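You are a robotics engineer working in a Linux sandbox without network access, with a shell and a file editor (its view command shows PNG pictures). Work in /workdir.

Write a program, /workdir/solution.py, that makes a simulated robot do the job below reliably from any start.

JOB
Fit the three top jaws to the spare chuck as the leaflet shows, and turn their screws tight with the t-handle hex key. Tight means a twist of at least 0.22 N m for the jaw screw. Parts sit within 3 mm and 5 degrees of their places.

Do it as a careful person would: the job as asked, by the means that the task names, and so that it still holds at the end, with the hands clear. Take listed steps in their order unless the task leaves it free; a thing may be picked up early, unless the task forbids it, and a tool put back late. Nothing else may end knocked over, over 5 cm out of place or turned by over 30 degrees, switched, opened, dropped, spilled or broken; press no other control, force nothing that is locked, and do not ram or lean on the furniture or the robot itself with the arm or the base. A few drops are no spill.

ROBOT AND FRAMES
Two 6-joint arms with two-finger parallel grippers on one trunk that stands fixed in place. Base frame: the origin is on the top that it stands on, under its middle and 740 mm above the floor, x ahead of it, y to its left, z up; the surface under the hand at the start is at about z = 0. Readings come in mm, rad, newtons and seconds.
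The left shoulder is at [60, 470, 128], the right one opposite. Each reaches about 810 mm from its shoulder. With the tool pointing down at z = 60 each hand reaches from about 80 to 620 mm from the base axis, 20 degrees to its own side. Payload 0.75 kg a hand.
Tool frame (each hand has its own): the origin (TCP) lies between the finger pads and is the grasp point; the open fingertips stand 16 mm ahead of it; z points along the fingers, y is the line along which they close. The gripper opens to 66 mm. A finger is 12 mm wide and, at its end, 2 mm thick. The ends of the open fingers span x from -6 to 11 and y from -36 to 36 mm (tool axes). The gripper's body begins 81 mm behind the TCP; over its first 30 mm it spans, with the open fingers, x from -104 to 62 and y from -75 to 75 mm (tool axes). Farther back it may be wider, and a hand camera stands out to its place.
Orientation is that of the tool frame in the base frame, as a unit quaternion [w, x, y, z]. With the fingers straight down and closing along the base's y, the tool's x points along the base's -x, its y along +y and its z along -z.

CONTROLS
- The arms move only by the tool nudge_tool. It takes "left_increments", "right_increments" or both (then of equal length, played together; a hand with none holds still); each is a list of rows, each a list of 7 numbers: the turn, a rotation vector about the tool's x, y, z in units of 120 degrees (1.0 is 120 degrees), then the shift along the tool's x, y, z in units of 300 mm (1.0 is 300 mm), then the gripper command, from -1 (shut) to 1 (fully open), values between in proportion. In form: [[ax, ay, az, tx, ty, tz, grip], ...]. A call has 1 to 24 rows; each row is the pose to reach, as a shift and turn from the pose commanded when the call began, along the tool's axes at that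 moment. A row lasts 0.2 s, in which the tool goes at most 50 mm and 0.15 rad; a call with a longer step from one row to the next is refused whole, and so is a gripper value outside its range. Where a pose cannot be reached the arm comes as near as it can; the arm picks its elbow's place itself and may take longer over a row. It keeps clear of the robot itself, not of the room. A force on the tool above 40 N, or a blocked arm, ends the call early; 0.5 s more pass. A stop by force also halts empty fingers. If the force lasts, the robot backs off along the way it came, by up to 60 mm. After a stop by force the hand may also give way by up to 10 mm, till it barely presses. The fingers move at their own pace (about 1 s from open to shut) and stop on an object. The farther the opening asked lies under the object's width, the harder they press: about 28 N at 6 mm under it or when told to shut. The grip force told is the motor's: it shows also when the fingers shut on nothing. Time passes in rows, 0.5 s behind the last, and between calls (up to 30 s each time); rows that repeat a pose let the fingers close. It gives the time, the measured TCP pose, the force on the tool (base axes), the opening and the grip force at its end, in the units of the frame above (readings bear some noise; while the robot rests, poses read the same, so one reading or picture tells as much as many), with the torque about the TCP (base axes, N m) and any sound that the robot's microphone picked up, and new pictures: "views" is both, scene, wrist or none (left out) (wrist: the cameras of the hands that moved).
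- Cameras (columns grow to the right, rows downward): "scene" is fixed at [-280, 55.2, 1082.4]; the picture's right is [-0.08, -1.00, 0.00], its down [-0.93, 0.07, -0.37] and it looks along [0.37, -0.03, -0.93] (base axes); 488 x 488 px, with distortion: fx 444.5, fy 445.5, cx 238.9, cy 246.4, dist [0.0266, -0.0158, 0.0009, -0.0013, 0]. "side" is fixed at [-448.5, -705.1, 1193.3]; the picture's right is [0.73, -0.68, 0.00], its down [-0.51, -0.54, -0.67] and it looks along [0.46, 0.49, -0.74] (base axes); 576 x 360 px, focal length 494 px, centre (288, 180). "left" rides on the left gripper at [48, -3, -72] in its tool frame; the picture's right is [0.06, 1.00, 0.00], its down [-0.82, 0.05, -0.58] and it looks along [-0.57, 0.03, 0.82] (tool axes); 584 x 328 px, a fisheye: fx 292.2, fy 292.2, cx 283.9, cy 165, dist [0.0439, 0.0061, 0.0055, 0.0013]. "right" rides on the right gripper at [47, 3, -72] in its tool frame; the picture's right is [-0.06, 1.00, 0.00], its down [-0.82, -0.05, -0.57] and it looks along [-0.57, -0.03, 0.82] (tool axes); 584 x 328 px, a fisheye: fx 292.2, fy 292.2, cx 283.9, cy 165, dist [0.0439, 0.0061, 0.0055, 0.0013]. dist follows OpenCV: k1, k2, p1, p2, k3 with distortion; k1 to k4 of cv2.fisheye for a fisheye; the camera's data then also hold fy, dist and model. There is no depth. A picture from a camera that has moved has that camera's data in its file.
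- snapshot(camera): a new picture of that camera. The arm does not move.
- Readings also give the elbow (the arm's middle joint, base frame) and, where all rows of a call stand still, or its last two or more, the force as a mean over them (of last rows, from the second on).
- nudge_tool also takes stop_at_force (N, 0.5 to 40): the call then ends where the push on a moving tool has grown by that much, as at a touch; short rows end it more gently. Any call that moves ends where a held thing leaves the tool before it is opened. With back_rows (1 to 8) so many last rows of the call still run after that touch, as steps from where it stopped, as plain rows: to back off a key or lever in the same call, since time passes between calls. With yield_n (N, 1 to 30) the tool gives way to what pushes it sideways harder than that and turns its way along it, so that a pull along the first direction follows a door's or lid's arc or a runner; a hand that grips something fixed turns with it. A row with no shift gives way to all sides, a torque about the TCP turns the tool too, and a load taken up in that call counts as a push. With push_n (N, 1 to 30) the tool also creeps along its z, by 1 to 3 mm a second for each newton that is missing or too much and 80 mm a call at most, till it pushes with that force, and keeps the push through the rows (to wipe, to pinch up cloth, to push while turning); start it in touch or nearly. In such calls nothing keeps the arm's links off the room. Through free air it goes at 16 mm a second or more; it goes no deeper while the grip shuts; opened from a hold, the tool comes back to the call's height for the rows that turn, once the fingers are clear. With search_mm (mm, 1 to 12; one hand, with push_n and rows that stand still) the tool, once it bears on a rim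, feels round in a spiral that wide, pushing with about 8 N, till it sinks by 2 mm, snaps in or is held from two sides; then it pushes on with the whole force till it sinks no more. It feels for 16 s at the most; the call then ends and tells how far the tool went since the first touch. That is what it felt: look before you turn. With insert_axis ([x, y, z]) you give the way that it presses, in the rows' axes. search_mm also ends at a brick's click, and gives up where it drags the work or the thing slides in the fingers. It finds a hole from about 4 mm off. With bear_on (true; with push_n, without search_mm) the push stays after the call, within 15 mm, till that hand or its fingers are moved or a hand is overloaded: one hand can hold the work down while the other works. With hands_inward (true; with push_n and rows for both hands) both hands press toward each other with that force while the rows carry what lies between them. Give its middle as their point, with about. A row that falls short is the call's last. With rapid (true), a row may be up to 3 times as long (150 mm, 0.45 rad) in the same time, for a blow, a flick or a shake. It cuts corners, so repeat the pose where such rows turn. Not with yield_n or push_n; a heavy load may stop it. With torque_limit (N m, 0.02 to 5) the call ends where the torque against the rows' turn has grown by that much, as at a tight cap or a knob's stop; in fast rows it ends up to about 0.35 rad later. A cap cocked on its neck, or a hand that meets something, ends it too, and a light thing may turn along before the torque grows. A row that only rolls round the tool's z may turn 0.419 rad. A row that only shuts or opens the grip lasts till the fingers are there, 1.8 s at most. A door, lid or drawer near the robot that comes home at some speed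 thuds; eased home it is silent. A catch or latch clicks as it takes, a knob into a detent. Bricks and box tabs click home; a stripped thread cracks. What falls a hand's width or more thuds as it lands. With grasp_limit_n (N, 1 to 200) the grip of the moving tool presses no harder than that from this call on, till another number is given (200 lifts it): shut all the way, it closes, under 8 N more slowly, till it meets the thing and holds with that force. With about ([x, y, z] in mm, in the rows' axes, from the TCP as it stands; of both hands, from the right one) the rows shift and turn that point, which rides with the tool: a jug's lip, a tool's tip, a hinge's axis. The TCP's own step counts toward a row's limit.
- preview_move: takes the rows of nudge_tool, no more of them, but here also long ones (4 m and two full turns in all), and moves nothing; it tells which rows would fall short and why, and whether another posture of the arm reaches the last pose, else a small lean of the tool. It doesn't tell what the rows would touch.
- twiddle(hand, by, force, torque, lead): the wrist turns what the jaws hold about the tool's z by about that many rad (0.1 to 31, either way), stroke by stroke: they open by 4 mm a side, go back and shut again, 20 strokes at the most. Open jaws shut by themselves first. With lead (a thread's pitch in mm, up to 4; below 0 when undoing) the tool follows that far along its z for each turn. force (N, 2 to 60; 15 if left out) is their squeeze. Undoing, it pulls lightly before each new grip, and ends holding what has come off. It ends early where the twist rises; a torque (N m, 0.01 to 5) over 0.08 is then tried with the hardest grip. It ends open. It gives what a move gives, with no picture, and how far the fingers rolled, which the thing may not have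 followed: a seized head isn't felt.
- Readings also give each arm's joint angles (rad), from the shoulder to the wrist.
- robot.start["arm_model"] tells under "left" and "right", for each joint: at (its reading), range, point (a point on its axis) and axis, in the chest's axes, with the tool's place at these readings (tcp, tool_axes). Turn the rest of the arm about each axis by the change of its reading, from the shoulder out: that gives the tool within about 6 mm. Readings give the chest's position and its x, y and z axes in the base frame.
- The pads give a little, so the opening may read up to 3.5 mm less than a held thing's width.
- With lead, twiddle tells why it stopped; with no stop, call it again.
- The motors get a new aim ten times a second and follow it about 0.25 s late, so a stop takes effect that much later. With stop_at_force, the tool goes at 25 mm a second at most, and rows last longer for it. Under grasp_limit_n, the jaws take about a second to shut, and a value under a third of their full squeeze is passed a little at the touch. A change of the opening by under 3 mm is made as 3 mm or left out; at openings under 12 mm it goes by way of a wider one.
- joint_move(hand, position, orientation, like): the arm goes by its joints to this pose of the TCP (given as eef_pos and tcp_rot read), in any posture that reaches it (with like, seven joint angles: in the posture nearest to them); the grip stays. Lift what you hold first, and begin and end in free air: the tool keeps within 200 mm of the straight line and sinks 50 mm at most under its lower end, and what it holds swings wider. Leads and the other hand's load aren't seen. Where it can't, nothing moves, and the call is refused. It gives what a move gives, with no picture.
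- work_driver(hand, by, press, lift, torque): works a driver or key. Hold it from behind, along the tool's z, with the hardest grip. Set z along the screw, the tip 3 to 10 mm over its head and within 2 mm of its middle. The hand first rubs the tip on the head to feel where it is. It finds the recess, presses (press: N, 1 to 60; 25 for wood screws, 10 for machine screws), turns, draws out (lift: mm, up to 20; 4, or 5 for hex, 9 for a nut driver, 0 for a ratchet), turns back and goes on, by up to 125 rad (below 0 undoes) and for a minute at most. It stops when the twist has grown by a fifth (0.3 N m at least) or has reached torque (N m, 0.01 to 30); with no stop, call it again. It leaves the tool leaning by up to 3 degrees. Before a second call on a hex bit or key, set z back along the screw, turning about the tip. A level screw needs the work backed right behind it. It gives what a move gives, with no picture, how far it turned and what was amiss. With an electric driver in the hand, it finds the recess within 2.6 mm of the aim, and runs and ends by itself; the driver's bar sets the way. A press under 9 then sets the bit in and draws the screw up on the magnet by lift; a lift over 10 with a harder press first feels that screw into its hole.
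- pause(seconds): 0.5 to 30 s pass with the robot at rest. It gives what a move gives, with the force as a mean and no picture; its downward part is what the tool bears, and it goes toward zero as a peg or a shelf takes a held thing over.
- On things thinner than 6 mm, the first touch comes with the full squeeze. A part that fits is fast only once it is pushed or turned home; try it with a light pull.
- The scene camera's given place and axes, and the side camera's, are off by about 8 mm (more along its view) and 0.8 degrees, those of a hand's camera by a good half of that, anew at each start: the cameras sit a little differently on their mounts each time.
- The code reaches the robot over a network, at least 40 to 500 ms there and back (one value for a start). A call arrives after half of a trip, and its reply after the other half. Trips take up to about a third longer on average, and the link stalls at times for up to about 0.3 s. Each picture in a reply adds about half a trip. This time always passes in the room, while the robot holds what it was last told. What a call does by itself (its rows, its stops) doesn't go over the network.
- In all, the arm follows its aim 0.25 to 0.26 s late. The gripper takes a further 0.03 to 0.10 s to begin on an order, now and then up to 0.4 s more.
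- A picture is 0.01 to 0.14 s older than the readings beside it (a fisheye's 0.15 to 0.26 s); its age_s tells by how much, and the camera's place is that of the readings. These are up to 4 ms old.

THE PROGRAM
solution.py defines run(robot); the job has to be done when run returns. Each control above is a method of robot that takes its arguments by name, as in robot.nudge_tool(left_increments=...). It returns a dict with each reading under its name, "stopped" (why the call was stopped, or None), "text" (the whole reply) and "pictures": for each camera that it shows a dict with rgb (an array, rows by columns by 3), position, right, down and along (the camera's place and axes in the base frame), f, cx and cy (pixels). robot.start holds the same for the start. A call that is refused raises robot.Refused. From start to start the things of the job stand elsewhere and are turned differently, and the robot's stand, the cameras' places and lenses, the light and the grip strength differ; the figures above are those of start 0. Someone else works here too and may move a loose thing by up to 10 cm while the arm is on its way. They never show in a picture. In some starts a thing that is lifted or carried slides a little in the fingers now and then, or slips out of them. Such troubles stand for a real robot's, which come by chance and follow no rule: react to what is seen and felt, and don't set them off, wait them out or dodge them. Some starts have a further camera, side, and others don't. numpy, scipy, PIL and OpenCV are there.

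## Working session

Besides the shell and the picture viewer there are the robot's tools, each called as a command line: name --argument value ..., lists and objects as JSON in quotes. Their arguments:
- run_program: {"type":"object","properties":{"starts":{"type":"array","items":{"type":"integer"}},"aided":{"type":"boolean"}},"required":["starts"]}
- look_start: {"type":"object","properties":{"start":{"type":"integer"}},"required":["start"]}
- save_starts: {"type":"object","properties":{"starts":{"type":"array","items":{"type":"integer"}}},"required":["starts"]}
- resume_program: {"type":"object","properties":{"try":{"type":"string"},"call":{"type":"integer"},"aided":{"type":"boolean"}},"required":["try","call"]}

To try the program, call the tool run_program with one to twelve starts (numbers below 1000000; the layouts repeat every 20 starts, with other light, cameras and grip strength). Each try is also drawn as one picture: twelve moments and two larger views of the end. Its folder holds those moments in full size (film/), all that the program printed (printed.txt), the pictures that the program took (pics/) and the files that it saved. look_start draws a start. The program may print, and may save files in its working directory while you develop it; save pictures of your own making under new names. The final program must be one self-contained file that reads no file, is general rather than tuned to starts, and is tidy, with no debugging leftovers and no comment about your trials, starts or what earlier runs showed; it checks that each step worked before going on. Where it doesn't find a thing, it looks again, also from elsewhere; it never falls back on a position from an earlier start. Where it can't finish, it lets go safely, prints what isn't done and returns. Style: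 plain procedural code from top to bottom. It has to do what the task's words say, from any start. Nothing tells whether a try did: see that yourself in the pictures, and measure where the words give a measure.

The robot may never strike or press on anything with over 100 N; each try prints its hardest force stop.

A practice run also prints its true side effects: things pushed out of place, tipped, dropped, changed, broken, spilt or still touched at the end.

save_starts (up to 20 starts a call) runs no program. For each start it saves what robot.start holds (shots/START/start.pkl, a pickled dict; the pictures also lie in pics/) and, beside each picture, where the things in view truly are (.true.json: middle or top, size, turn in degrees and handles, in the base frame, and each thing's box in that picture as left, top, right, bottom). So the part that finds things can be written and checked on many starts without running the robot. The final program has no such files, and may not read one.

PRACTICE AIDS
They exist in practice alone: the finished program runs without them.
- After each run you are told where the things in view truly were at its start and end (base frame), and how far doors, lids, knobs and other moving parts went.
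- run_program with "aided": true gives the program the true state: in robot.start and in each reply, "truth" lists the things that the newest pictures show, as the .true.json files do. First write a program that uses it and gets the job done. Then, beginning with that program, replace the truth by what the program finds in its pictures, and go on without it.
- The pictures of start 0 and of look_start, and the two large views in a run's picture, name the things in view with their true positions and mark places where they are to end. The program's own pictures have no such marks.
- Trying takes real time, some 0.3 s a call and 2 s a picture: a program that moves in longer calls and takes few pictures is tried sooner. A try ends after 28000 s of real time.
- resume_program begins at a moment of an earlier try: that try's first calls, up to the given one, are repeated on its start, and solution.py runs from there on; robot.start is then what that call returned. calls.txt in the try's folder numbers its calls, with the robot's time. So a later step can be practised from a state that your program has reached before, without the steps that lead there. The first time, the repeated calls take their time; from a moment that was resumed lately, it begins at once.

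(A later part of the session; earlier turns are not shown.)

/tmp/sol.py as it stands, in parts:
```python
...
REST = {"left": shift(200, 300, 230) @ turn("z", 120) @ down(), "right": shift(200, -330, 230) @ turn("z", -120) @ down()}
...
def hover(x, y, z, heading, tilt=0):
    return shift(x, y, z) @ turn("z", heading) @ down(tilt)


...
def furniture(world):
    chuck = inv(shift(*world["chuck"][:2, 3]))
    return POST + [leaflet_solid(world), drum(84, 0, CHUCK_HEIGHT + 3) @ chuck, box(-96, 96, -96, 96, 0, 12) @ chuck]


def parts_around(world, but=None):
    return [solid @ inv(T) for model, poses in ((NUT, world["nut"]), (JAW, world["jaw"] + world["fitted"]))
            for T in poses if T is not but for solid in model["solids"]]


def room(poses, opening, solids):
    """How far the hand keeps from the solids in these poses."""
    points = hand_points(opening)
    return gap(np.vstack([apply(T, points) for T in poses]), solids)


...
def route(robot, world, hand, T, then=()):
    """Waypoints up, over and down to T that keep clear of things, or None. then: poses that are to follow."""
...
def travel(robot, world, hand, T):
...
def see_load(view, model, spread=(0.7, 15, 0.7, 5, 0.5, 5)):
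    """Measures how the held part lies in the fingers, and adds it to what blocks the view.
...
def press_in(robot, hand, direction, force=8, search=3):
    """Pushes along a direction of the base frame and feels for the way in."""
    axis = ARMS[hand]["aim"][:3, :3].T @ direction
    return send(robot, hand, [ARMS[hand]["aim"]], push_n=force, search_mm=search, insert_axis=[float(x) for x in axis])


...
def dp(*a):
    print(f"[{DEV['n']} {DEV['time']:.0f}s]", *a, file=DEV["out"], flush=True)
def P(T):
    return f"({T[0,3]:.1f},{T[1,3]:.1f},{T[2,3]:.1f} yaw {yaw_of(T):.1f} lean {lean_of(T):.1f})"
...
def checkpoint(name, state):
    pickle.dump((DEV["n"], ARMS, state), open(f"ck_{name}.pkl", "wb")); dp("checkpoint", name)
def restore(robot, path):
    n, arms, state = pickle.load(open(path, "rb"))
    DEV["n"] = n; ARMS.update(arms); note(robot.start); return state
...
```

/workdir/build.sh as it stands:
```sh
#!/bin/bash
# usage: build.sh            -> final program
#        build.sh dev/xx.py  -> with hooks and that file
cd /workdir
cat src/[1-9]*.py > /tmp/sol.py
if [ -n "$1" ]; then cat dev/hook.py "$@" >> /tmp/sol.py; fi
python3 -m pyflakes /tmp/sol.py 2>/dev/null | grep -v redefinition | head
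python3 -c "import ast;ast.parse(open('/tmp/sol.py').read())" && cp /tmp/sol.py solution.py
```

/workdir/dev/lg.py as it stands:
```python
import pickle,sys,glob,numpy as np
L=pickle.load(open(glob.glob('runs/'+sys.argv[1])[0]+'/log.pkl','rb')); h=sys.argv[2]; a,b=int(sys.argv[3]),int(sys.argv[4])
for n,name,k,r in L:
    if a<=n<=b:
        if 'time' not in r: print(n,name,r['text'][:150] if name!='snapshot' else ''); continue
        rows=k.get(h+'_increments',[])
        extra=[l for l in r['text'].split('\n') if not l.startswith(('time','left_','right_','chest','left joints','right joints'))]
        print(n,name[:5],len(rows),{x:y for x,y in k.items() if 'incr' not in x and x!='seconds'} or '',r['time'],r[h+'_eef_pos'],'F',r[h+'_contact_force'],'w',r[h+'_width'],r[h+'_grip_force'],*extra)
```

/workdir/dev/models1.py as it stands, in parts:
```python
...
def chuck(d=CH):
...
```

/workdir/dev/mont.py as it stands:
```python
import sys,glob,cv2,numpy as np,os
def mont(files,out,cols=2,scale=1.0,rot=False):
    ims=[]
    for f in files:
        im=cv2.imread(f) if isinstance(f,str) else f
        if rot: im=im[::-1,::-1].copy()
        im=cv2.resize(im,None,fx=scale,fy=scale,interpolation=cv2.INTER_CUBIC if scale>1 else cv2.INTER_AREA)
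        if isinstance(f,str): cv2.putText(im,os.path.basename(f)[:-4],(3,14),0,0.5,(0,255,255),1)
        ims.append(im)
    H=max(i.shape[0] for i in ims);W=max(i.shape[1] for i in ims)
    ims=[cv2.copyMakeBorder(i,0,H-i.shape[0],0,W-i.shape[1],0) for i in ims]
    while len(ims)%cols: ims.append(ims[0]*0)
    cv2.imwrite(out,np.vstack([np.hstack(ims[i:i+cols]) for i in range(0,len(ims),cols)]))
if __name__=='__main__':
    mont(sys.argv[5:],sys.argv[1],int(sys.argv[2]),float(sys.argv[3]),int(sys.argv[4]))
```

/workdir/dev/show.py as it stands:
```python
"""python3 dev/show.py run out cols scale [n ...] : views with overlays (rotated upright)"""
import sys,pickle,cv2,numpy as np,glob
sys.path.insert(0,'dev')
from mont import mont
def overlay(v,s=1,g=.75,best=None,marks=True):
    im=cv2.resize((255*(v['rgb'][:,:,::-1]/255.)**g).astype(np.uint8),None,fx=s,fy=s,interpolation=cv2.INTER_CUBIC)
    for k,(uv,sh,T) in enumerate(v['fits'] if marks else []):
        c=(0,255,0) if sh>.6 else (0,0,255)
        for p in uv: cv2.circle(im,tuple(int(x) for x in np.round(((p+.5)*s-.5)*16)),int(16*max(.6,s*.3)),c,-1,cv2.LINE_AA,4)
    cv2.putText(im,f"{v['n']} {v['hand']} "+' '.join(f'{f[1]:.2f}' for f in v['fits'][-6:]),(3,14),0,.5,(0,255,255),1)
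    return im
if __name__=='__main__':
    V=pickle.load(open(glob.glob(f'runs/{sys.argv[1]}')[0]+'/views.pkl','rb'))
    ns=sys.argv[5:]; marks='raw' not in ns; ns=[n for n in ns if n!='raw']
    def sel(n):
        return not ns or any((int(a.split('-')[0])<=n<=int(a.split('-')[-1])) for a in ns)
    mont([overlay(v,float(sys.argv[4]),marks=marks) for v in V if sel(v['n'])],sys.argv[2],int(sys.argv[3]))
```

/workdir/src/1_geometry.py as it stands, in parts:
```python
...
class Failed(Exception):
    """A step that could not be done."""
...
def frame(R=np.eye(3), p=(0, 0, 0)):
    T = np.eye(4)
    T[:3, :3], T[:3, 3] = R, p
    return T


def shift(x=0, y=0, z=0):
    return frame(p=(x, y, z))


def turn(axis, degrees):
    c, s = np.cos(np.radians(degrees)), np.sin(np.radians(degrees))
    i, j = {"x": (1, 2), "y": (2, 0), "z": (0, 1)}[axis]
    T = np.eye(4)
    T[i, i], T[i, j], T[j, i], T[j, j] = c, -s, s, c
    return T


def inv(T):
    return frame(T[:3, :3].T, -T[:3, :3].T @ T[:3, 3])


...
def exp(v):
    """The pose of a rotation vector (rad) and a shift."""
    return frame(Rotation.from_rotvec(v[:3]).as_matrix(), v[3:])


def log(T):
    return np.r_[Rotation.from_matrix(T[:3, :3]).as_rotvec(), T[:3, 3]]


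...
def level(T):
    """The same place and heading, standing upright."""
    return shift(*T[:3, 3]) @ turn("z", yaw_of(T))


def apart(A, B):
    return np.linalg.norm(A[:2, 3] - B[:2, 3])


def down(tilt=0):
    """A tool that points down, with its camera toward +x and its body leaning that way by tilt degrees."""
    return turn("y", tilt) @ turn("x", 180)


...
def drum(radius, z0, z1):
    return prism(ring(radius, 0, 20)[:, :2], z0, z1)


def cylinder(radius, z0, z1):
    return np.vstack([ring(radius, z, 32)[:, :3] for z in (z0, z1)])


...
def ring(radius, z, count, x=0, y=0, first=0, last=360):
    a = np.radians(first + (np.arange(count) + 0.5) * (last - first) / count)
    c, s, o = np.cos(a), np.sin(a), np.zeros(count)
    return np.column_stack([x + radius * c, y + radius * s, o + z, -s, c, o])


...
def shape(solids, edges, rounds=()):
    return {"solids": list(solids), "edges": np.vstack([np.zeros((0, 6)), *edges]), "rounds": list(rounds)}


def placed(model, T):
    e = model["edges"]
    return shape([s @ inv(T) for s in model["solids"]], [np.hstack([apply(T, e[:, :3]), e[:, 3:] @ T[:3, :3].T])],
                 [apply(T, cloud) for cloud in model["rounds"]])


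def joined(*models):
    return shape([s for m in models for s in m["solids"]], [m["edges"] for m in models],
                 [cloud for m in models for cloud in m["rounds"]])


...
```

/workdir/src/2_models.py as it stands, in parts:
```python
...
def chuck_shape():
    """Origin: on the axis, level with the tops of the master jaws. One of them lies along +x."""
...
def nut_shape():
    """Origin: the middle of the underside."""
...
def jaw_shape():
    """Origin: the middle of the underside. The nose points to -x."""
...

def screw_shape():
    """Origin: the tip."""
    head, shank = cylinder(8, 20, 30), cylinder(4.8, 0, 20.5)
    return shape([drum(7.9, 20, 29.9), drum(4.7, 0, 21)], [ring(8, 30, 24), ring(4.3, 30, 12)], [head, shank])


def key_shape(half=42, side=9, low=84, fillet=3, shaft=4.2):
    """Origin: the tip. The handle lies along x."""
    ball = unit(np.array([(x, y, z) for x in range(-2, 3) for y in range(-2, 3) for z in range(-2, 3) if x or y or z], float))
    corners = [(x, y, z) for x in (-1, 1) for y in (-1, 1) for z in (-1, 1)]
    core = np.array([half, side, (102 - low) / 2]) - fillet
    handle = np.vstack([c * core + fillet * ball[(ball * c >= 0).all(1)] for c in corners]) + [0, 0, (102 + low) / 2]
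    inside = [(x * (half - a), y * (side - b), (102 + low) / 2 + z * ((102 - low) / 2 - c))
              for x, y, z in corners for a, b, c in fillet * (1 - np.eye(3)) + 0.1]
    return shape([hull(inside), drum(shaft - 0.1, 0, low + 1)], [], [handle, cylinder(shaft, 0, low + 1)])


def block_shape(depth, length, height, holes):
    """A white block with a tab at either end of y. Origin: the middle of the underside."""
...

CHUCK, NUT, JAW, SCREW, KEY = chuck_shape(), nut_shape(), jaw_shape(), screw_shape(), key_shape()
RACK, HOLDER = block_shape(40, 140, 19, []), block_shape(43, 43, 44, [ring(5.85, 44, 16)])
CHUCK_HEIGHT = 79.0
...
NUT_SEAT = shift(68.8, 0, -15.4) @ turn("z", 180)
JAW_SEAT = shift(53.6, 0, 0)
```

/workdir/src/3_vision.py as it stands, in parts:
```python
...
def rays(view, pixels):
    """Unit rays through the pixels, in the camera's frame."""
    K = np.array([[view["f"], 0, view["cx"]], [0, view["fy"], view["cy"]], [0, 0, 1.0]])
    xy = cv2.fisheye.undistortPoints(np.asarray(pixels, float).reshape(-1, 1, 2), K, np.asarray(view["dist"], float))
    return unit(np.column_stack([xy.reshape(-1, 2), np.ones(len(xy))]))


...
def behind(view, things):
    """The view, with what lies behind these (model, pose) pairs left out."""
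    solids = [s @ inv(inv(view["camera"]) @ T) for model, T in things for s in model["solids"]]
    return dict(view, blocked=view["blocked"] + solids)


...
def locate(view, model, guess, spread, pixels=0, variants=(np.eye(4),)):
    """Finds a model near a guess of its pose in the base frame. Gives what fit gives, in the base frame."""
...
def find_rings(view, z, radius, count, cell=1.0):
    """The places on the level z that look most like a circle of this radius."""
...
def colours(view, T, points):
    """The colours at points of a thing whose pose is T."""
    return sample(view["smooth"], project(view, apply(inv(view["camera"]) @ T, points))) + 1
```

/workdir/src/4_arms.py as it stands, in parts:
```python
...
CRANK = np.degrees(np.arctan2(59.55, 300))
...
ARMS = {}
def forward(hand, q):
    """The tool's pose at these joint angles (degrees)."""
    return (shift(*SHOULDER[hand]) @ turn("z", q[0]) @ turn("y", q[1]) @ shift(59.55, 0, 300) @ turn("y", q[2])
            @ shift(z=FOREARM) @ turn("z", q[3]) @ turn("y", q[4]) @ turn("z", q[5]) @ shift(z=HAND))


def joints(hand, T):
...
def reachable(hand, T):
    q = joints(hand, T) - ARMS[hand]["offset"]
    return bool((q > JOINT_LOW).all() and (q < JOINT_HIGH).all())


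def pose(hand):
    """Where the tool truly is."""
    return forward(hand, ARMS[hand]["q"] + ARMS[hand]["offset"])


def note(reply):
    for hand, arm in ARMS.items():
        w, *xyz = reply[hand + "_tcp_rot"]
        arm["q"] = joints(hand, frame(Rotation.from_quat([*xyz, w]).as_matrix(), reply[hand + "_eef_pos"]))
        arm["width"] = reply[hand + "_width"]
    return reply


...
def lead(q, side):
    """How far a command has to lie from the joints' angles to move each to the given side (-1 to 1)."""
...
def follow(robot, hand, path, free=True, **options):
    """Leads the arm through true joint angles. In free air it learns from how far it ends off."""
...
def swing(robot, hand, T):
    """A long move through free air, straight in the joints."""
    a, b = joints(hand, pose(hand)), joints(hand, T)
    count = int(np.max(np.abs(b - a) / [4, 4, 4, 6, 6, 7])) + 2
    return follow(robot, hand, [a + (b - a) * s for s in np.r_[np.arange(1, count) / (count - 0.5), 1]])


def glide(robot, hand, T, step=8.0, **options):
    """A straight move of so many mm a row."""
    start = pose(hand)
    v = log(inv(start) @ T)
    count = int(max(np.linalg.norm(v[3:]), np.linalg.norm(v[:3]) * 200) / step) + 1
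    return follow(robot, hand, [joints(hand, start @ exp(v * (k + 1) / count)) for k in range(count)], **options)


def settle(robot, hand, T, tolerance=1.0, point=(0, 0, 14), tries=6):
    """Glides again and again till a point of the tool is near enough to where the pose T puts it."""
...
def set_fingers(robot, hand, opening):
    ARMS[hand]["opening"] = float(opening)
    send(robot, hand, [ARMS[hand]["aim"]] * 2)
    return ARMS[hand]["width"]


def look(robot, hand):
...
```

```bash
cd /workdir && python3 - <<'E'
p='src/2_models.py'; s=open(p).read()
s=s.replace('half=42, side=9, low=84, fillet=3, shaft=4.2','half=41.3, side=9, low=82.5, fillet=4.8, shaft=3.9').replace('block_shape(43, 43, 44, [ring(5.85, 44, 16)])','block_shape(44, 44, 41.5, [ring(5.9, 41.5, 16)])')
s=s.replace('JAW_SEAT = shift(53.6, 0, 0)\n','JAW_SEAT = shift(53.6, 0, 0)\nHOLE = shift(68.7)\nJAWED_CHUCK = joined(CHUCK, *[placed(JAW, turn("z", a) @ JAW_SEAT) for a in (0, 120, 240)])\n')
open(p,'w').write(s)
E
cat > src/8_screws.py <<'E'
# ------------------------------------------------------------------ screws

def is_dark(view, T, points):
    rgb = colours(view, T, points)
    return np.median(rgb.max(1)) < 0.75 * np.median(view["smooth"].max(2))


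def search_screws(view, chuck):
    found = []
    for centre in find_rings(view, 36, 8, 8):
        if np.abs(centre[:2] - chuck[:2, 3]).max() < 90 or np.linalg.norm(centre - view["camera"][:3, 3]) > 300:
            continue
        T, share, _ = locate(view, SCREW_HEAD, shift(*centre - [0, 0, 30]), (0.5, 0.5, 0.5, 20, 20, 3), 12)
        dp("screw?", round(share, 2), P(T))
        if share > 0.55 and all(apart(T, other) > 14 for other in found):
            found.append(shift(*T[:3, 3]))
    return found


def see_jawed(view, slot):
    T, share, _ = locate(view, JAWED_CHUCK, slot, (0.6, 0.6, 1.5, 4, 4, 2.5), 12)
    dp("jawed", round(share, 2), P(T))
    return T if share > 0.5 else slot


def bend(hand, T):
    return joints(hand, T)[2] - CRANK


def screw_grip(robot, world, hand, slot):
    """A heading and a grip by the head with which the hand can bring a screw to its hole."""
    solids = furniture(world) + parts_around(world)
    options = []
    for heading in range(0, 360, 15):
        for tilt in range(-40, 41, 10):
            grip = shift(z=23.5 + 0.07 * abs(tilt)) @ down(tilt) @ shift(-3.4, 0, -13.8)
            hole = slot @ HOLE @ turn("z", heading)
            poses = [hole @ shift(z=z) @ grip for z in (45, 10)]
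            if all(reachable(hand, T) for T in poses) and room(poses, 26, solids) > 1:
                cost = abs(tilt - 5) + max(0, 60 - bend(hand, poses[0])) + 0.05 * abs(joints(hand, poses[0])[5])
                options.append((cost, hole, grip, poses))
    for _, hole, grip, poses in sorted(options, key=lambda item: item[0])[:25]:
        if route(robot, world, hand, poses[0], poses[1:]):
            return inv(slot) @ hole, grip
    raise Failed("the hand cannot reach a screw's hole")


def pick_screw(robot, world, hand, grip):
    arm = ARMS[hand]
    screw = world["screw"].pop(0)
    arm["opening"] = 32
    for heading in sorted(range(0, 360, 30), key=lambda a: abs(joints(hand, screw @ turn("z", a) @ grip)[5])):
        part = screw @ turn("z", heading)
        if route(robot, world, hand, part @ grip @ shift(z=-50), [part @ grip]):
            break
    travel(robot, world, hand, part @ grip @ shift(z=-50))
    for distance in (15, 0):
        view = look(robot, hand)
        T, share, _ = locate(view, SCREW_HEAD, part, (0.5, 0.5, 0.5, 20, 20, 3), 25 if distance else 12)
        dp("head", round(share, 2), P(T))
        part = shift(*T[:3, 3]) @ turn("z", heading)
        glide(robot, hand, part @ grip @ shift(z=-distance), step=6)
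    settle(robot, hand, part @ grip, tries=4)
    arm["load"] = inv(pose(hand)) @ part
    dp("width", set_fingers(robot, hand, 0), P(inv(arm["load"])))
    glide(robot, hand, shift(z=30) @ pose(hand), step=4)
    dp("held", see_load(look(robot, hand), SCREW), P(inv(arm["load"])))


def fit_screw(robot, world, slot):
    hand, arm = "right", ARMS["right"]
    seen = slot["pose"]
    hole, grip = screw_grip(robot, world, hand, seen)
    dp("grip", P(hole), P(grip))
    pick_screw(robot, world, hand, grip)

    def tool(height):
        return seen @ hole @ shift(z=height) @ inv(arm["load"])

    def tip():
        return inv(seen @ hole) @ pose(hand) @ arm["load"]

    travel(robot, world, hand, tool(45))
    for height in (32, 22):
        view = look(robot, hand)
        dp("held", see_load(view, SCREW), P(inv(arm["load"])))
        seen = see_jawed(view, seen)
        settle(robot, hand, tool(height), 0.9, arm["load"][:3, 3])
        dp("tip", P(tip()))
    glide(robot, hand, tool(5), step=2, free=False)
    dp("down", P(tip()))
    if tip()[2, 3] > 12:
        press_in(robot, hand, np.array([0, 0, -1.0]))
        dp("pressed", P(tip()))
    dp("held", see_load(look(robot, hand), SCREW), P(inv(arm["load"])), P(tip()))
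    set_fingers(robot, hand, 26)
    arm["load"] = None
    glide(robot, hand, shift(z=25) @ pose(hand))
    view = look(robot, hand)
    seen = see_jawed(view, seen)
    T, share, _ = locate(behind(view, [(JAWED_CHUCK, seen)]), SCREW_HEAD, seen @ hole @ shift(z=3), (2, 2, 0.5, 1, 1, 10), 3, [shift(z=z) for z in range(-6, 16, 3)])
    dp("stands", share, P(inv(seen @ hole) @ T))
    slot["screw"] = True


E
python3 - <<'E'
p='/workdir/src/2_models.py'; s=open(p).read()
old=s[s.index('def screw_shape'):s.index('def key_shape')]
new='''def screw_shapes():
    """The head alone and the whole screw. Origin: the tip."""
    head = shape([drum(7.9, 20, 29.9)], [ring(7.9, 30, 24), ring(4.3, 30, 12)], [cylinder(8, 20, 30)])
    return head, joined(head, shape([drum(4.7, 0, 21)], [], [cylinder(4.8, 0, 20.5)]))


'''
s=s.replace(old,new).replace('CHUCK, NUT, JAW, SCREW, KEY = chuck_shape(), nut_shape(), jaw_shape(), screw_shape(), key_shape()','CHUCK, NUT, JAW, KEY = chuck_shape(), nut_shape(), jaw_shape(), key_shape()\nSCREW_HEAD, SCREW = screw_shapes()')
open(p,'w').write(s)
E
cat > dev/r7.py <<'E'
def main(robot):
    world = restore(robot, "/workdir/runs/016_start8/ck_jaw2.pkl")
    travel(robot, world, "left", REST["left"])
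    travel(robot, world, "right", hover(70, world["chuck"][1, 3] - 240, 140, 190, 0))
    world["screw"] = search_screws(look(robot, "right"), world["chuck"])
    for k, slot in enumerate(world["slots"]):
        fit_screw(robot, world, slot); checkpoint(f"screw{k}", world)
E
./build.sh dev/r7.py
```

```text
(no output)
```

resume_program --try "016_start8" --call 366

```text
start 8: the program ran to its end; ended at 690 s after 115 calls; force stops 0; side effects: none; picture: runs/017_start8/film.png
truly, at the start (base frame, mm): t-nut middle [15.0, 172.0, 9.0], turned 12.0 degrees; top jaw middle [185.0, 137.0, 20.0], turned 33.0 degrees; t-nut middle [4.0, 232.0, 9.0], turned -18.0 degrees; top jaw middle [177.0, 238.0, 20.0], turned -30.0 degrees; t-nut middle [55.0, 306.0, 9.0], turned -3.0 degrees; top jaw middle [248.0, 365.0, 20.0], turned -26.0 degrees; jaw screw middle [50.0, -195.0, 21.0], turned -90.0 degrees; jaw screw middle [50.0, -240.0, 21.0], turned -90.0 degrees; jaw screw middle [50.0, -285.0, 21.0], turned -90.0 degrees; t-handle hex key middle [180.0, -250.0, 57.0], turned -90.0 degrees
truly, at the end (base frame, mm): t-nut middle [195.0, -60.0, 72.0], turned 120.0 degrees; top jaw middle [188.0, 46.0, 98.0], turned 60.0 degrees; t-nut middle [90.0, 0.0, 72.0], turned -179.0 degrees; top jaw middle [188.0, -46.0, 98.0], turned -61.0 degrees; t-nut middle [195.0, 60.0, 72.0], turned -120.0 degrees; top jaw middle [107.0, 1.0, 98.0], turned -179.0 degrees; jaw screw middle [90.0, 0.0, 95.0], turned -91.0 degrees; jaw screw middle [195.0, -60.0, 95.0], turned -109.0 degrees; jaw screw middle [195.0, 60.0, 95.0], turned -104.0 degrees; leaflet middle [411.0, 35.0, 133.0], turned -82.0 degrees
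calls 481 time 689 cpu 4
```

```bash
cd /workdir && cat runs/017_start8/dev.txt | cut -c1-200; python3 dev/show.py 017_start8 v/a.png 3 0.9 370-412
```

```text
[376 557s] screw? 0.9 (50.2,-194.4,6.9 yaw 0.0 lean 0.0)
[376 557s] screw? 0.95 (50.7,-239.5,7.4 yaw -0.0 lean 0.0)
[376 557s] screw? 0.88 (51.4,-284.7,6.9 yaw 0.0 lean 0.0)
[376 557s] screw? 0.22 (185.9,-250.4,6.0 yaw 0.0 lean 0.0)
[376 557s] screw? 0.52 (161.4,-278.1,5.8 yaw 0.0 lean 0.0)
[376 557s] screw? 0.29 (49.2,-168.1,5.7 yaw -0.0 lean 0.0)
[376 557s] screw? 0.34 (199.4,-260.6,6.2 yaw -0.0 lean 0.0)
[376 557s] screw? 0.48 (213.1,-92.3,6.0 yaw 0.0 lean 0.0)
[377 557s] grip (68.7,0.0,0.0 yaw 90.0 lean 0.0) (-1.0,0.0,38.4 yaw 0.0 lean 170.0)
[384 566s] head 0.83 (50.4,-193.9,8.5 yaw -90.0 lean 0.1)
[387 570s] head 0.82 (50.1,-193.4,8.0 yaw -90.0 lean 0.0)
[389 573s] width 15.6 (-1.6,0.0,38.9 yaw -0.1 lean 170.1)
[392 577s] held 0.7410751581192017 (-1.3,-0.0,38.2 yaw -0.1 lean 170.4)
[398 585s] held 0.7458698749542236 (-0.9,-0.1,38.2 yaw -0.1 lean 168.6)
[398 585s] jawed 0.73 (160.3,2.1,80.3 yaw -179.5 lean 1.2)
[400 588s] tip (-0.6,0.3,31.9 yaw -0.0 lean 0.1)
[402 589s] held 0.6785523295402527 (-0.6,-0.1,38.2 yaw -0.0 lean 167.5)
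[402 589s] jawed 0.68 (160.3,2.6,79.9 yaw -179.5 lean 1.4)
[405 593s] tip (0.3,-0.0,21.3 yaw 0.3 lean 0.1)
[406 596s] down (-0.2,0.7,7.7 yaw -0.1 lean 0.4)
[408 597s] held 0.5825968384742737 (-1.4,-0.1,37.3 yaw -0.0 lean 167.0) (0.6,0.4,7.2 yaw -0.1 lean 0.2)
[412 601s] jawed 0.7 (160.2,2.2,79.6 yaw -179.5 lean 1.0)
[412 601s] stands 0.7756302356719971 (0.5,-0.6,2.4 yaw 0.0 lean 1.7)
[412 601s] checkpoint screw0
[413 601s] grip (68.7,-0.0,0.0 yaw -45.0 lean 0.0) (-3.4,0.0,37.3 yaw 0.0 lean 180.0)
[420 611s] head 0.91 (50.8,-238.4,9.0 yaw -90.0 lean 0.1)
[423 614s] head 0.95 (50.4,-238.2,8.6 yaw -90.0 lean 0.1)
[426 618s] width 15.6 (-4.0,-0.1,37.7 yaw 0.2 lean 179.9)
[429 622s] held 0.7867650985717773 (-3.9,-0.0,36.5 yaw 0.2 lean 178.5)
[435 631s] held 0.7950452566146851 (-3.7,-0.0,36.6 yaw 0.2 lean 179.1)
[435 631s] jawed 0.84 (160.2,1.2,79.6 yaw -59.3 lean 0.6)
[436 632s] tip (-0.0,-0.0,32.2 yaw 0.1 lean 0.2)
[438 634s] held 0.7700793147087097 (-4.1,0.0,36.0 yaw 0.2 lean 178.8)
[438 634s] jawed 0.87 (160.2,1.3,79.2 yaw -59.3 lean 0.8)
[439 635s] tip (-0.3,0.2,22.4 yaw 0.0 lean 0.4)
[440 638s] down (-0.4,0.1,8.7 yaw 0.0 lean 0.2)
[442 639s] held 0.7033742070198059 (-4.0,0.0,36.3 yaw 0.1 lean 178.2) (-0.4,0.1,6.1 yaw 0.1 lean 0.5)
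[446 644s] jawed 0.82 (160.1,1.2,79.5 yaw -59.3 lean 0.7)
[446 644s] stands 0.6666666865348816 (0.6,-0.1,5.7 yaw 0.0 lean 1.5)
[446 644s] checkpoint screw1
[447 644s] grip (68.7,0.0,0.0 yaw -165.0 lean 0.0) (1.5,0.0,39.0 yaw 0.0 lean 160.0)
[454 654s] head 0.89 (50.8,-283.6,7.2 yaw -90.0 lean 0.0)
[457 658s] head 0.87 (50.3,-283.6,7.7 yaw -90.0 lean 0.1)
[459 661s] width 15.6 (1.2,-0.3,39.1 yaw 0.0 lean 160.3)
[462 665s] held 0.8149533271789551 (2.0,-0.0,39.0 yaw -0.1 lean 159.3)
[468 674s] held 0.7694934606552124 (1.5,0.0,38.8 yaw -0.1 lean 160.0)
[468 674s] jawed 0.79 (160.9,1.1,78.6 yaw 60.3 lean 0.4)
[471 678s] tip (-0.4,0.1,32.0 yaw -0.1 lean 0.2)
[473 679s] held 0.7894485592842102 (1.6,0.0,38.8 yaw -0.1 lean 159.9)
[473 679s] jawed 0.78 (161.0,1.0,79.0 yaw 60.6 lean 0.5)
[474 681s] tip (0.4,0.2,22.5 yaw -0.3 lean 0.1)
[475 684s] down (-0.4,0.3,7.0 yaw -0.2 lean 0.2)
[477 685s] held 0.5811870694160461 (1.2,0.0,38.4 yaw -0.1 lean 159.5) (0.2,0.2,7.3 yaw -0.2 lean 0.3)
[481 689s] jawed 0.7 (161.4,1.4,79.2 yaw 60.6 lean 0.7)
[481 689s] stands 0.8210420608520508 (0.2,-0.3,2.8 yaw 0.0 lean 0.9)
[481 689s] checkpoint screw2
```

View /workdir/v/a.png

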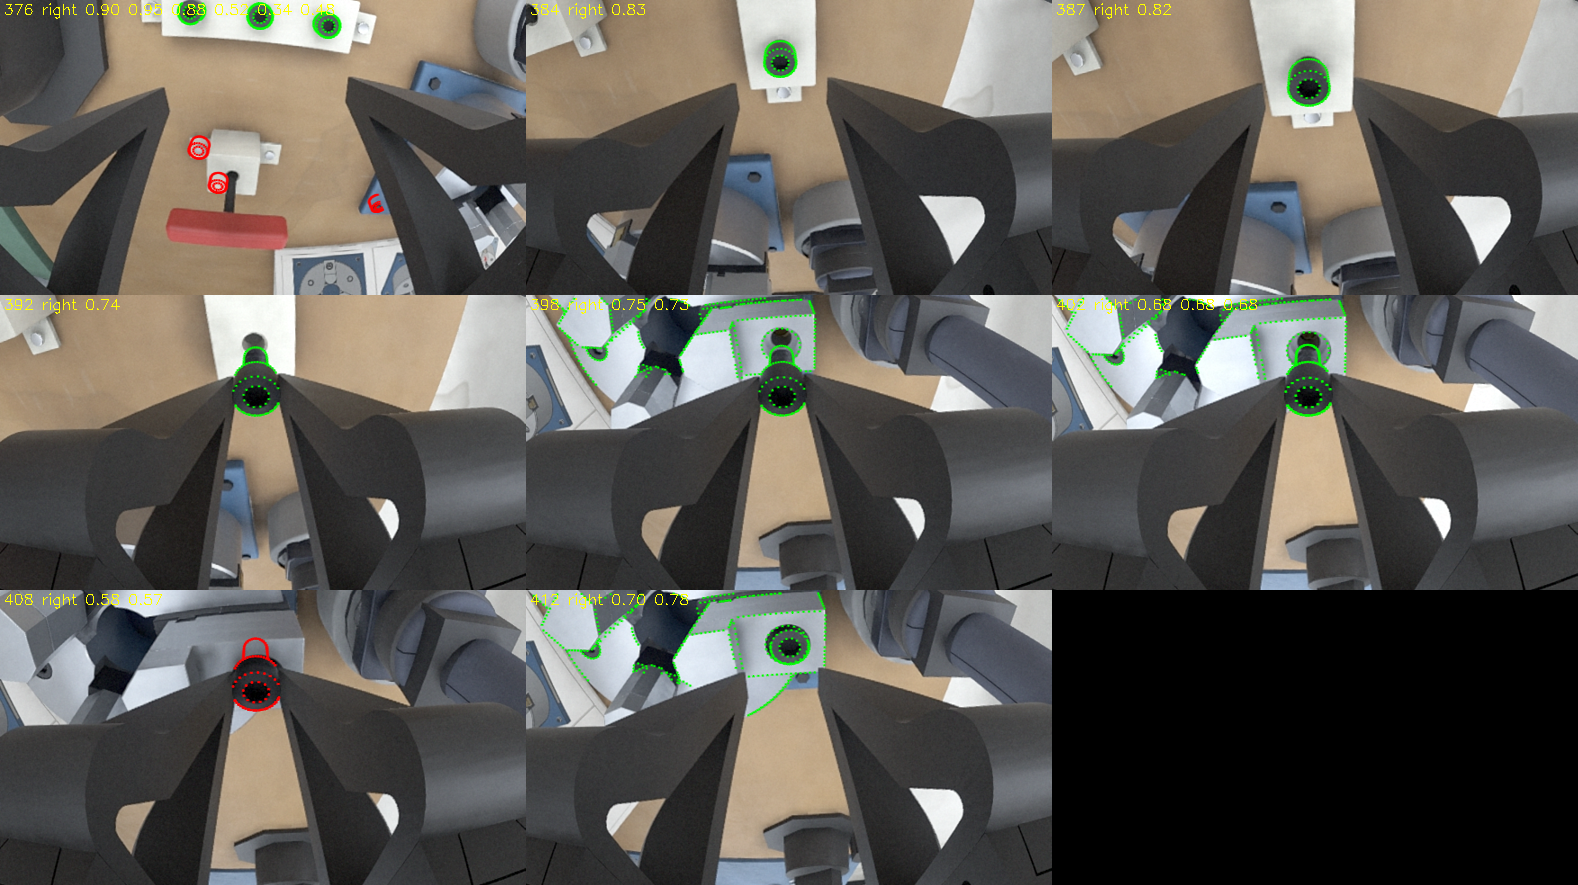

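```bash
cd /workdir && cat > src/9_key.py <<'E'
# ------------------------------------------------------------------ the key

KEY_GRIP = shift(z=93) @ down()


def search_key(view, tip_height):
    """The upright key in this view, found by its red handle, or None."""
    rgb = view["smooth"]
    red = (rgb[..., 0] > 1.9 * rgb[..., 1]) & (rgb[..., 0] > 1.9 * rgb[..., 2]) & (rgb[..., 0] > 45)
    count, labels, stats, _ = cv2.connectedComponentsWithStats(red.astype(np.uint8))
    if count < 2 or stats[1:, 4].max() < 150:
        return None
    pixels = np.argwhere(labels == 1 + stats[1:, 4].argmax())[::3, ::-1]
    eye, sight = view["camera"][:3, 3], rays(view, pixels) @ view["camera"][:3, :3].T
    points = eye + sight * (tip_height + 95 - eye[2]) / sight[:, 2:]
    along = np.linalg.svd(points - points.mean(0), full_matrices=False)[2][0]
    guess = shift(*points.mean(0)[:2], tip_height) @ turn("z", np.degrees(np.arctan2(along[1], along[0])))
    T, share, _ = locate(view, KEY, guess, (1, 1, 10, 20, 20, 2), 40, [turn("z", a) for a in (-6, 0, 6)])
    dp("key?", round(share, 2), P(guess), P(T))
    return T if share > 0.5 else None


def take_key(robot, world, hand, key):
    arm = ARMS[hand]
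    arm["opening"] = 45
    key = min((key, key @ turn("z", 180)), key=lambda T: abs(joints(hand, T @ KEY_GRIP)[5]))
    travel(robot, world, hand, level(key) @ shift(25, 0, 50) @ KEY_GRIP)
    for back, height in ((15, 25), (0, 0)):
        view = look(robot, hand)
        key, share, _ = locate(view, KEY, key, (1, 1, 5, 10, 10, 2), 20)
        dp("key", round(share, 2), P(key))
        glide(robot, hand, key @ shift(back, 0, height) @ KEY_GRIP, step=6)
    settle(robot, hand, key @ KEY_GRIP, 0.6, (0, 0, 0))
    arm["load"] = inv(pose(hand)) @ key
    dp("width", set_fingers(robot, hand, 0), P(inv(arm["load"])))
    dp("held", see_load(look(robot, hand), KEY, (0.5, 1, 1, 1, 1, 1)), P(inv(arm["load"])))
    glide(robot, hand, shift(z=60) @ pose(hand), step=4)
    dp("held", see_load(look(robot, hand), KEY, (0.5, 1, 1, 1, 1, 1)), P(inv(arm["load"])))


def aim_key(robot, world, hand, slot, heading):
    arm = ARMS[hand]
    seen = slot["pose"]

    def tool(height):
        return shift(*(seen @ HOLE)[:3, 3]) @ shift(z=height) @ turn("z", heading) @ inv(arm["load"])

    travel(robot, world, hand, tool(55))
    for height in (42, 39):
        view = look(robot, hand)
        dp("held", see_load(view, KEY, (0.5, 1, 1, 1, 1, 1)), P(inv(arm["load"])))
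        seen = see_jawed(view, seen)
        settle(robot, hand, tool(height), 0.9, arm["load"][:3, 3])
        dp("tip", P(inv(seen @ HOLE) @ pose(hand) @ arm["load"]))
    return seen
E
cat > dev/r7.py <<'E'
def main(robot):
    world = restore(robot, "/workdir/runs/017_start8/ck_screw2.pkl")
    y0 = world["chuck"][1, 3]
    world["key"] = []
    glide(robot, "right", shift(z=70) @ pose("right"))
    swing(robot, "right", hover(150, y0 - 240, 190, 190, 0))
    view = look(robot, "right")
    key = search_key(view, 6)
    take_key(robot, world, "right", key)
    global TRAVEL_HEIGHT
    TRAVEL_HEIGHT = 235
    checkpoint("key", world)
    seen = aim_key(robot, world, "right", world["slots"][1], -90)
    checkpoint("aimed", world)
    for k in range(3):
        r = note(robot.work_driver(hand="right", by=60, press=10, lift=5, torque=0.3))
        print(r["text"])
        dp("tip", P(inv(seen @ HOLE) @ pose("right") @ ARMS["right"]["load"]))
        dp("held", see_load(look(robot, "right"), KEY, (0.5, 3, 1, 3, 1, 2)), P(inv(ARMS["right"]["load"])))
        break
E
./build.sh dev/r7.py
```

```text
(no output)
```

resume_program --try "017_start8" --call 481

```text
start 8: the program ran to its end; ended at 762 s after 38 calls; force stops 0; side effects: jaw key is still touched; picture: runs/018_start8/film.png
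truly, at the start (base frame, mm): t-nut middle [15.0, 172.0, 9.0], turned 12.0 degrees; top jaw middle [185.0, 137.0, 20.0], turned 33.0 degrees; t-nut middle [4.0, 232.0, 9.0], turned -18.0 degrees; top jaw middle [177.0, 238.0, 20.0], turned -30.0 degrees; t-nut middle [55.0, 306.0, 9.0], turned -3.0 degrees; top jaw middle [248.0, 365.0, 20.0], turned -26.0 degrees; jaw screw middle [50.0, -195.0, 21.0], turned -90.0 degrees; jaw screw middle [50.0, -240.0, 21.0], turned -90.0 degrees; jaw screw middle [50.0, -285.0, 21.0], turned -90.0 degrees; t-handle hex key middle [180.0, -250.0, 57.0], turned -90.0 degrees
truly, at the end (base frame, mm): top jaw middle [188.0, 46.0, 98.0], turned 60.0 degrees; top jaw middle [187.0, -46.0, 98.0], turned -59.0 degrees; t-nut middle [195.0, 60.0, 72.0], turned -120.0 degrees; top jaw middle [107.0, 1.0, 98.0], turned -179.0 degrees; jaw screw middle [90.0, 0.0, 95.0], turned -91.0 degrees; jaw screw middle [195.0, -60.0, 95.0], turned -108.0 degrees; jaw screw middle [195.0, 60.0, 95.0], turned -104.0 degrees; t-handle hex key middle [208.0, -73.0, 139.0], turned -130.0 degrees; leaflet middle [411.0, 35.0, 133.0], turned -82.0 degrees
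time: 760.2
left_eef_pos: [199.9, 302.7, 231.6]
left_tcp_rot: [0.006, 0.494, 0.87, 0.007]
left_contact_force: [0.4, 0.3, 1.2]
left_wrist_torque: [-0.01, -0.01, 0.0]
left_width: 43.7
left_grip_force: 0.0
left_joint angles: [0.89, -0.469, 0.0, 2.011, -0.017, 1.597, -0.145]
left_elbow: [8.0, 534.1, 421.7]
right_eef_pos: [197.3, -75.9, 181.0]
right_tcp_rot: [0.217, -0.437, 0.873, -0.028]
right_contact_force: [-0.9, -1.4, -3.6]
right_wrist_torque: [0.11, -0.04, 0.03]
right_width: 17.0
right_grip_force: 23.8
right_joint angles: [1.415, 0.058, 0.0, 1.723, -0.417, 1.176, 0.613]
right_elbow: [71.9, -394.1, 423.9]
chest position: [0.1, 0.2, 128.1]
chest axes: [[1.0, 0.0, 0.0], [0.0, 1.0, 0.0], [0.0, 0.0, 1.0]]
turned: 0.297
stopped: the bit has slid off the head
calls 519 time 761 cpu 1
```

```bash
cd /workdir && cat runs/018_start8/dev.txt | cut -c1-200; python3 dev/show.py 018_start8 v/a.png 3 0.9;  python3 dev/lg.py 018_start8 right 505 520 | cut -c1-250
```

```text
[485 698s] key? 0.62 (179.1,-245.1,6.0 yaw -93.7 lean 0.0) (179.8,-249.0,7.3 yaw -89.2 lean 0.4)
[490 705s] key 0.82 (180.3,-249.2,5.9 yaw -89.3 lean 0.3)
[493 708s] key 0.78 (180.1,-249.0,6.0 yaw -89.4 lean 0.3)
[497 714s] width 17.0 (0.3,0.1,92.6 yaw 0.1 lean 179.9)
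[499 715s] held 0.8928571343421936 (2.4,0.1,92.1 yaw 0.2 lean 179.3)
[502 720s] held 0.8011272549629211 (2.0,0.1,91.9 yaw 0.2 lean 179.6)
[502 720s] checkpoint key
[508 728s] held 0.8929192423820496 (2.2,0.1,92.3 yaw 0.1 lean 179.6)
[508 728s] jawed 0.76 (160.2,0.5,79.4 yaw -59.5 lean 0.1)
[511 732s] tip (0.0,-0.3,42.2 yaw -30.6 lean 0.2)
[513 733s] held 0.8887689709663391 (2.4,0.1,92.4 yaw 0.2 lean 179.5)
[513 733s] jawed 0.8 (159.9,0.6,79.7 yaw -59.3 lean 0.2)
[516 737s] tip (0.3,0.8,38.6 yaw -30.5 lean 0.1)
[516 737s] checkpoint aimed
[517 760s]   STOP work_driver the bit has slid off the head
[517 760s] tip (19.5,28.4,13.2 yaw -68.8 lean 23.1)
[519 761s] held 0.8363636136054993 (1.8,0.1,91.7 yaw 0.3 lean 176.6)
505 nudge 13  726.0 [198.1, -63.1, 237.2] F [-1.6, -5.9, -3.7] w 17.0 24.1
506 nudge 2  727.1 [198.0, -62.5, 227.2] F [1.9, 6.4, 2.0] w 17.0 24.0
507 pause 0  728.2 [198.0, -62.5, 227.0] F [2.4, 5.5, 1.9] w 17.0 23.9
508 snapshot 
509 nudge 3  729.8 [197.7, -62.0, 215.9] F [1.9, 6.8, 1.5] w 17.0 23.9
510 nudge 2  730.9 [197.7, -62.8, 215.6] F [2.5, 6.3, 1.3] w 17.0 23.7
511 nudge 2  732.1 [198.4, -63.3, 215.4] F [2.7, 7.0, 1.2] w 17.0 23.8
512 pause 0  733.2 [198.6, -63.4, 215.4] F [1.3, 5.7, 0.8] w 17.0 23.9
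513 snapshot 
514 nudge 2  734.6 [198.7, -63.3, 214.0] F [2.6, 5.9, 1.5] w 17.0 24.0
515 nudge 2  735.7 [199.5, -63.7, 212.6] F [1.7, 5.1, 1.6] w 17.0 23.7
516 nudge 2  736.8 [198.6, -63.1, 212.4] F [-0.7, -3.6, -3.3] w 17.0 24.0
517 work_ 0 {'hand': 'right', 'by': 60, 'press': 10, 'lift': 5, 'torque': 0.3} 760.2 [197.3, -75.9, 181.0] F [-0.9, -1.4, -3.6] w 17.0 23.8 turned: 0.297 stopped: the bit has slid off the head
518 pause 0  761.4 [197.3, -75.7, 181.5] F [0.2, -1.7, -2.8] w 17.0 23.7
519 snapshot 
```

View /workdir/v/a.png

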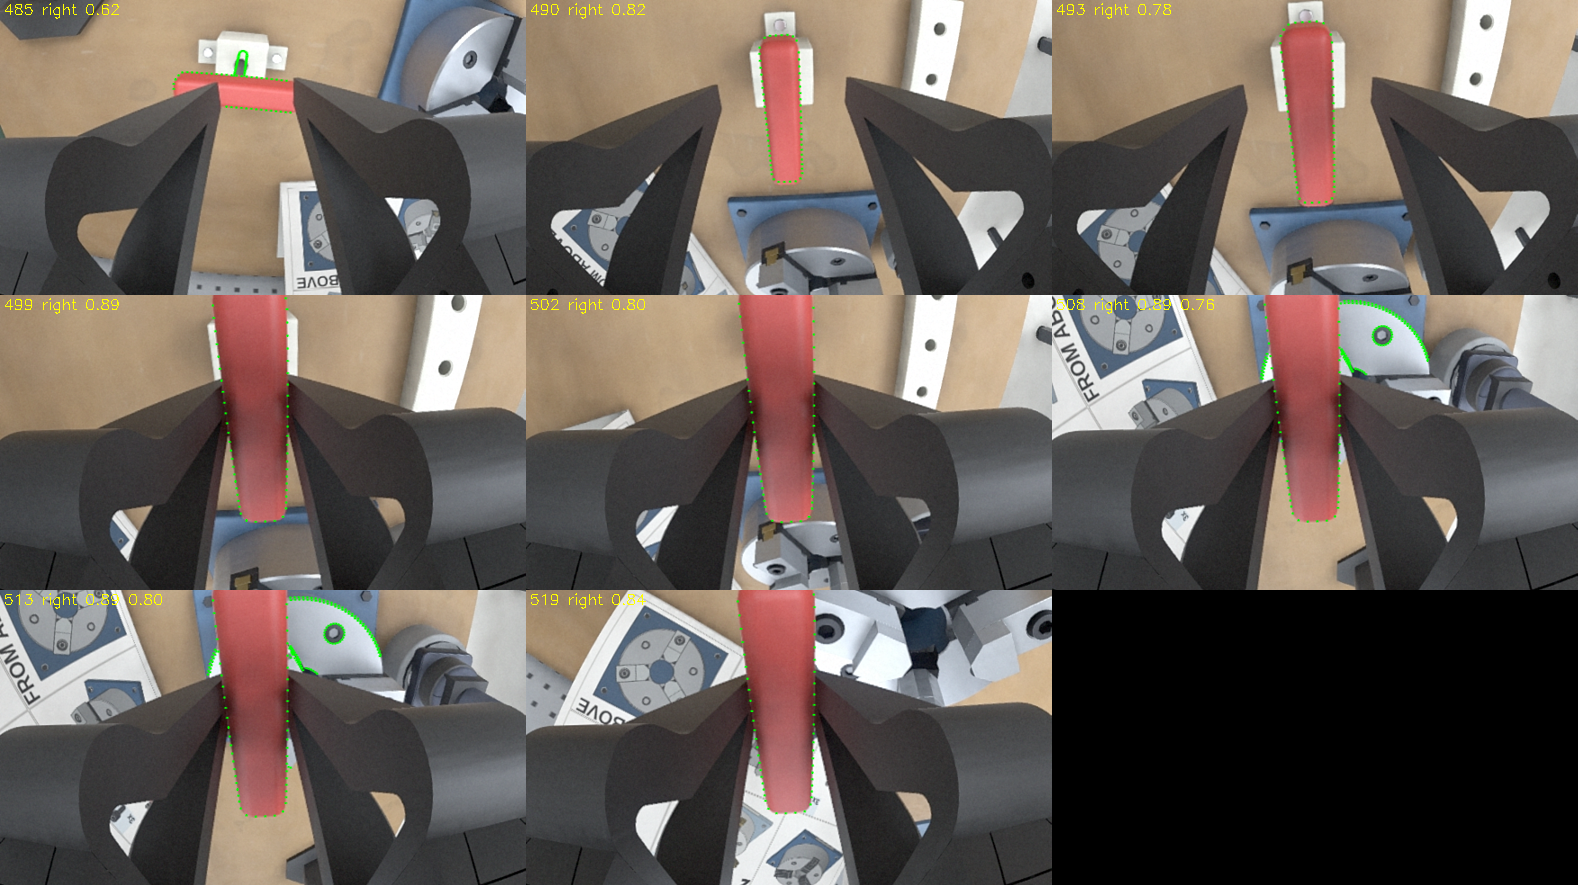

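```bash
cd /workdir && cat > dev/k1.py <<'E'
exec(open('dev/off.py').read())
def jac(h,q):
    T=forward(h,q); J=[]
    for k in range(6):
        d=np.zeros(6); d[k]=1e-4; U=forward(h,q+d)
        J.append(np.r_[Rotation.from_matrix(U[:3,:3]@T[:3,:3].T).as_rotvec(),(U[:3,3]-T[:3,3])/1000]/np.radians(1e-4))
    return np.array(J).T
D={}
for run in ('015_start8','015_start0','014_start5','014_start2','014_start11'):
    L=pickle.load(open(f'runs/{run}/log.pkl','rb')); aim={'left':None,'right':None}
    for n,name,k,r in L:
        if name=='joint_move':
            w,*xyz=k['orientation']; aim[k['hand']]=frame(Rotation.from_quat([*xyz,w]).as_matrix(),k['position']); continue
        if name!='nudge_tool': continue
        for h in aim:
            if h+'_increments' in k:
                if r['stopped'] or 'push_n' in k or 'reach' in r['text']: aim[h]=None
                if aim[h] is None: continue
                v=np.array(k[h+'_increments'][-1]); aim[h]=aim[h]@exp(np.r_[v[:3]*np.radians(120),v[3:6]*300])
                w,*xyz=r[h+'_tcp_rot']; q=joints(h,frame(Rotation.from_quat([*xyz,w]).as_matrix(),r[h+'_eef_pos']))
                tau=jac(h,q).T@np.r_[r[h+'_wrist_torque'],r[h+'_contact_force']]
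                D.setdefault((run,h),[]).append((joints(h,aim[h])-q,tau,lead(q,0)))
for key,rows_ in D.items():
    d,tau,sag=[np.array(x) for x in zip(*rows_)]
    out=[]
    for j in range(6):
        A=np.column_stack([d[:,j],sag[:,j],np.ones(len(d))]); c=np.linalg.lstsq(A,tau[:,j],rcond=None)[0]
        out.append(f'{-c[0]*57.3:.0f}({np.std(A@c-tau[:,j]):.2f}/{np.std(tau[:,j]):.2f})')
    print(key,len(d),*out)
E
python3 dev/k1.py
```

```text
('015_start8', 'left') 74 70(0.35/0.46) 4(0.64/0.64) 128(0.92/1.42) 7(0.20/0.21) -24(0.88/0.89) 0(0.03/0.03)
('015_start8', 'right') 8 -19(0.14/0.16) -9(0.49/0.50) 151(0.42/1.32) 18(0.11/0.11) -192(0.31/0.82) 0(0.02/0.02)
('015_start0', 'left') 110 58(0.44/0.53) -21(0.95/1.05) 120(1.44/2.10) 3(0.20/0.20) -54(1.55/1.61) 1(0.03/0.03)
('015_start0', 'right') 8 -46(0.16/0.21) -16(0.54/0.59) 190(0.66/1.53) 19(0.06/0.08) -173(0.37/0.86) -2(0.02/0.02)
('014_start5', 'left') 44 6(0.19/0.19) 11(0.35/0.39) 82(0.62/0.97) 6(0.15/0.15) -8(0.56/0.57) 1(0.02/0.02)
('014_start5', 'right') 26 -5(0.13/0.13) 16(0.41/0.47) 106(0.49/1.17) 11(0.12/0.13) -16(0.59/0.63) 1(0.02/0.02)
('014_start2', 'left') 47 19(0.17/0.18) 11(0.42/0.46) 109(0.57/1.16) 2(0.14/0.14) -6(0.53/0.56) 2(0.02/0.02)
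('014_start2', 'right') 27 -1(0.20/0.20) 11(0.47/0.52) 30(1.01/1.12) 20(0.11/0.12) -16(0.67/0.74) 1(0.02/0.02)
('014_start11', 'left') 43 4(0.18/0.18) 11(0.36/0.43) 66(0.77/1.07) 11(0.12/0.13) 11(0.58/0.62) 2(0.02/0.02)
('014_start11', 'right') 29 5(0.13/0.13) 7(0.27/0.30) 101(0.42/0.98) -8(0.09/0.10) -10(0.54/0.57) 1(0.03/0.03)
```

```bash
cd /workdir && cat > dev/r7.py <<'E'
def main(robot):
    world = restore(robot, "/workdir/runs/018_start8/ck_aimed.pkl")
    hand, arm = "right", ARMS["right"]
    seen = shift(159.9, 0.6, 79.7) @ turn("z", -59.3)
    hole = shift(*(seen @ HOLE)[:3, 3])
    arm["load"] = shift(-1.2, 0, 92.4) @ turn("x", 180)
    def tip(): return inv(hole) @ pose(hand) @ arm["load"]
    def tool(x, y, z, a): return hole @ shift(x, y, z) @ turn("z", a) @ inv(arm["load"])
    ARMS["left"]["opening"] = 66
    swing(robot, "left", hover(195, 150, 230, 90, 45))
    glide(robot, "left", hover(195, 60, 175, 90, 45))
    look(robot, "left")
    dp("tip", P(tip()))
    settle(robot, hand, tool(0, 0, 36, -90), 0.7, arm["load"][:3, 3])
    dp("tip", P(tip())); look(robot, "left")
    r = glide(robot, hand, tool(0, 0, 24, -90), step=2, free=False)
    dp("tip", P(tip()), r["right_contact_force"]); look(robot, "left")
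    for a in range(-100, -190, -10):
        r = follow(robot, hand, [joints(hand, tool(0, 0, 24, a + d)) for d in (6, 3, 0)], free=False)
        dp("tip", P(tip()), r["right_contact_force"], r["right_wrist_torque"])
    look(robot, "left")
E
./build.sh dev/r7.py
```

```text
(no output)
```

resume_program --try "018_start8" --call 516

```text
start 8: the program ran to its end; ended at 768 s after 23 calls; force stops 0; side effects: jaw key is still touched; picture: runs/019_start8/film.png
truly, at the start (base frame, mm): t-nut middle [15.0, 172.0, 9.0], turned 12.0 degrees; top jaw middle [185.0, 137.0, 20.0], turned 33.0 degrees; t-nut middle [4.0, 232.0, 9.0], turned -18.0 degrees; top jaw middle [177.0, 238.0, 20.0], turned -30.0 degrees; t-nut middle [55.0, 306.0, 9.0], turned -3.0 degrees; top jaw middle [248.0, 365.0, 20.0], turned -26.0 degrees; jaw screw middle [50.0, -195.0, 21.0], turned -90.0 degrees; jaw screw middle [50.0, -240.0, 21.0], turned -90.0 degrees; jaw screw middle [50.0, -285.0, 21.0], turned -90.0 degrees; t-handle hex key middle [180.0, -250.0, 57.0], turned -90.0 degrees
truly, at the end (base frame, mm): top jaw middle [188.0, 46.0, 98.0], turned 60.0 degrees; top jaw middle [187.0, -46.0, 98.0], turned -61.0 degrees; t-nut middle [195.0, 60.0, 72.0], turned -120.0 degrees; top jaw middle [107.0, 1.0, 98.0], turned -179.0 degrees; jaw screw middle [90.0, 0.0, 95.0], turned -91.0 degrees; jaw screw middle [195.0, -60.0, 94.0], turned -175.0 degrees; jaw screw middle [195.0, 60.0, 95.0], turned -104.0 degrees; t-handle hex key middle [195.0, -60.0, 154.0], turned 179.0 degrees; leaflet middle [411.0, 35.0, 133.0], turned -82.0 degrees
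calls 539 time 767 cpu 0
```

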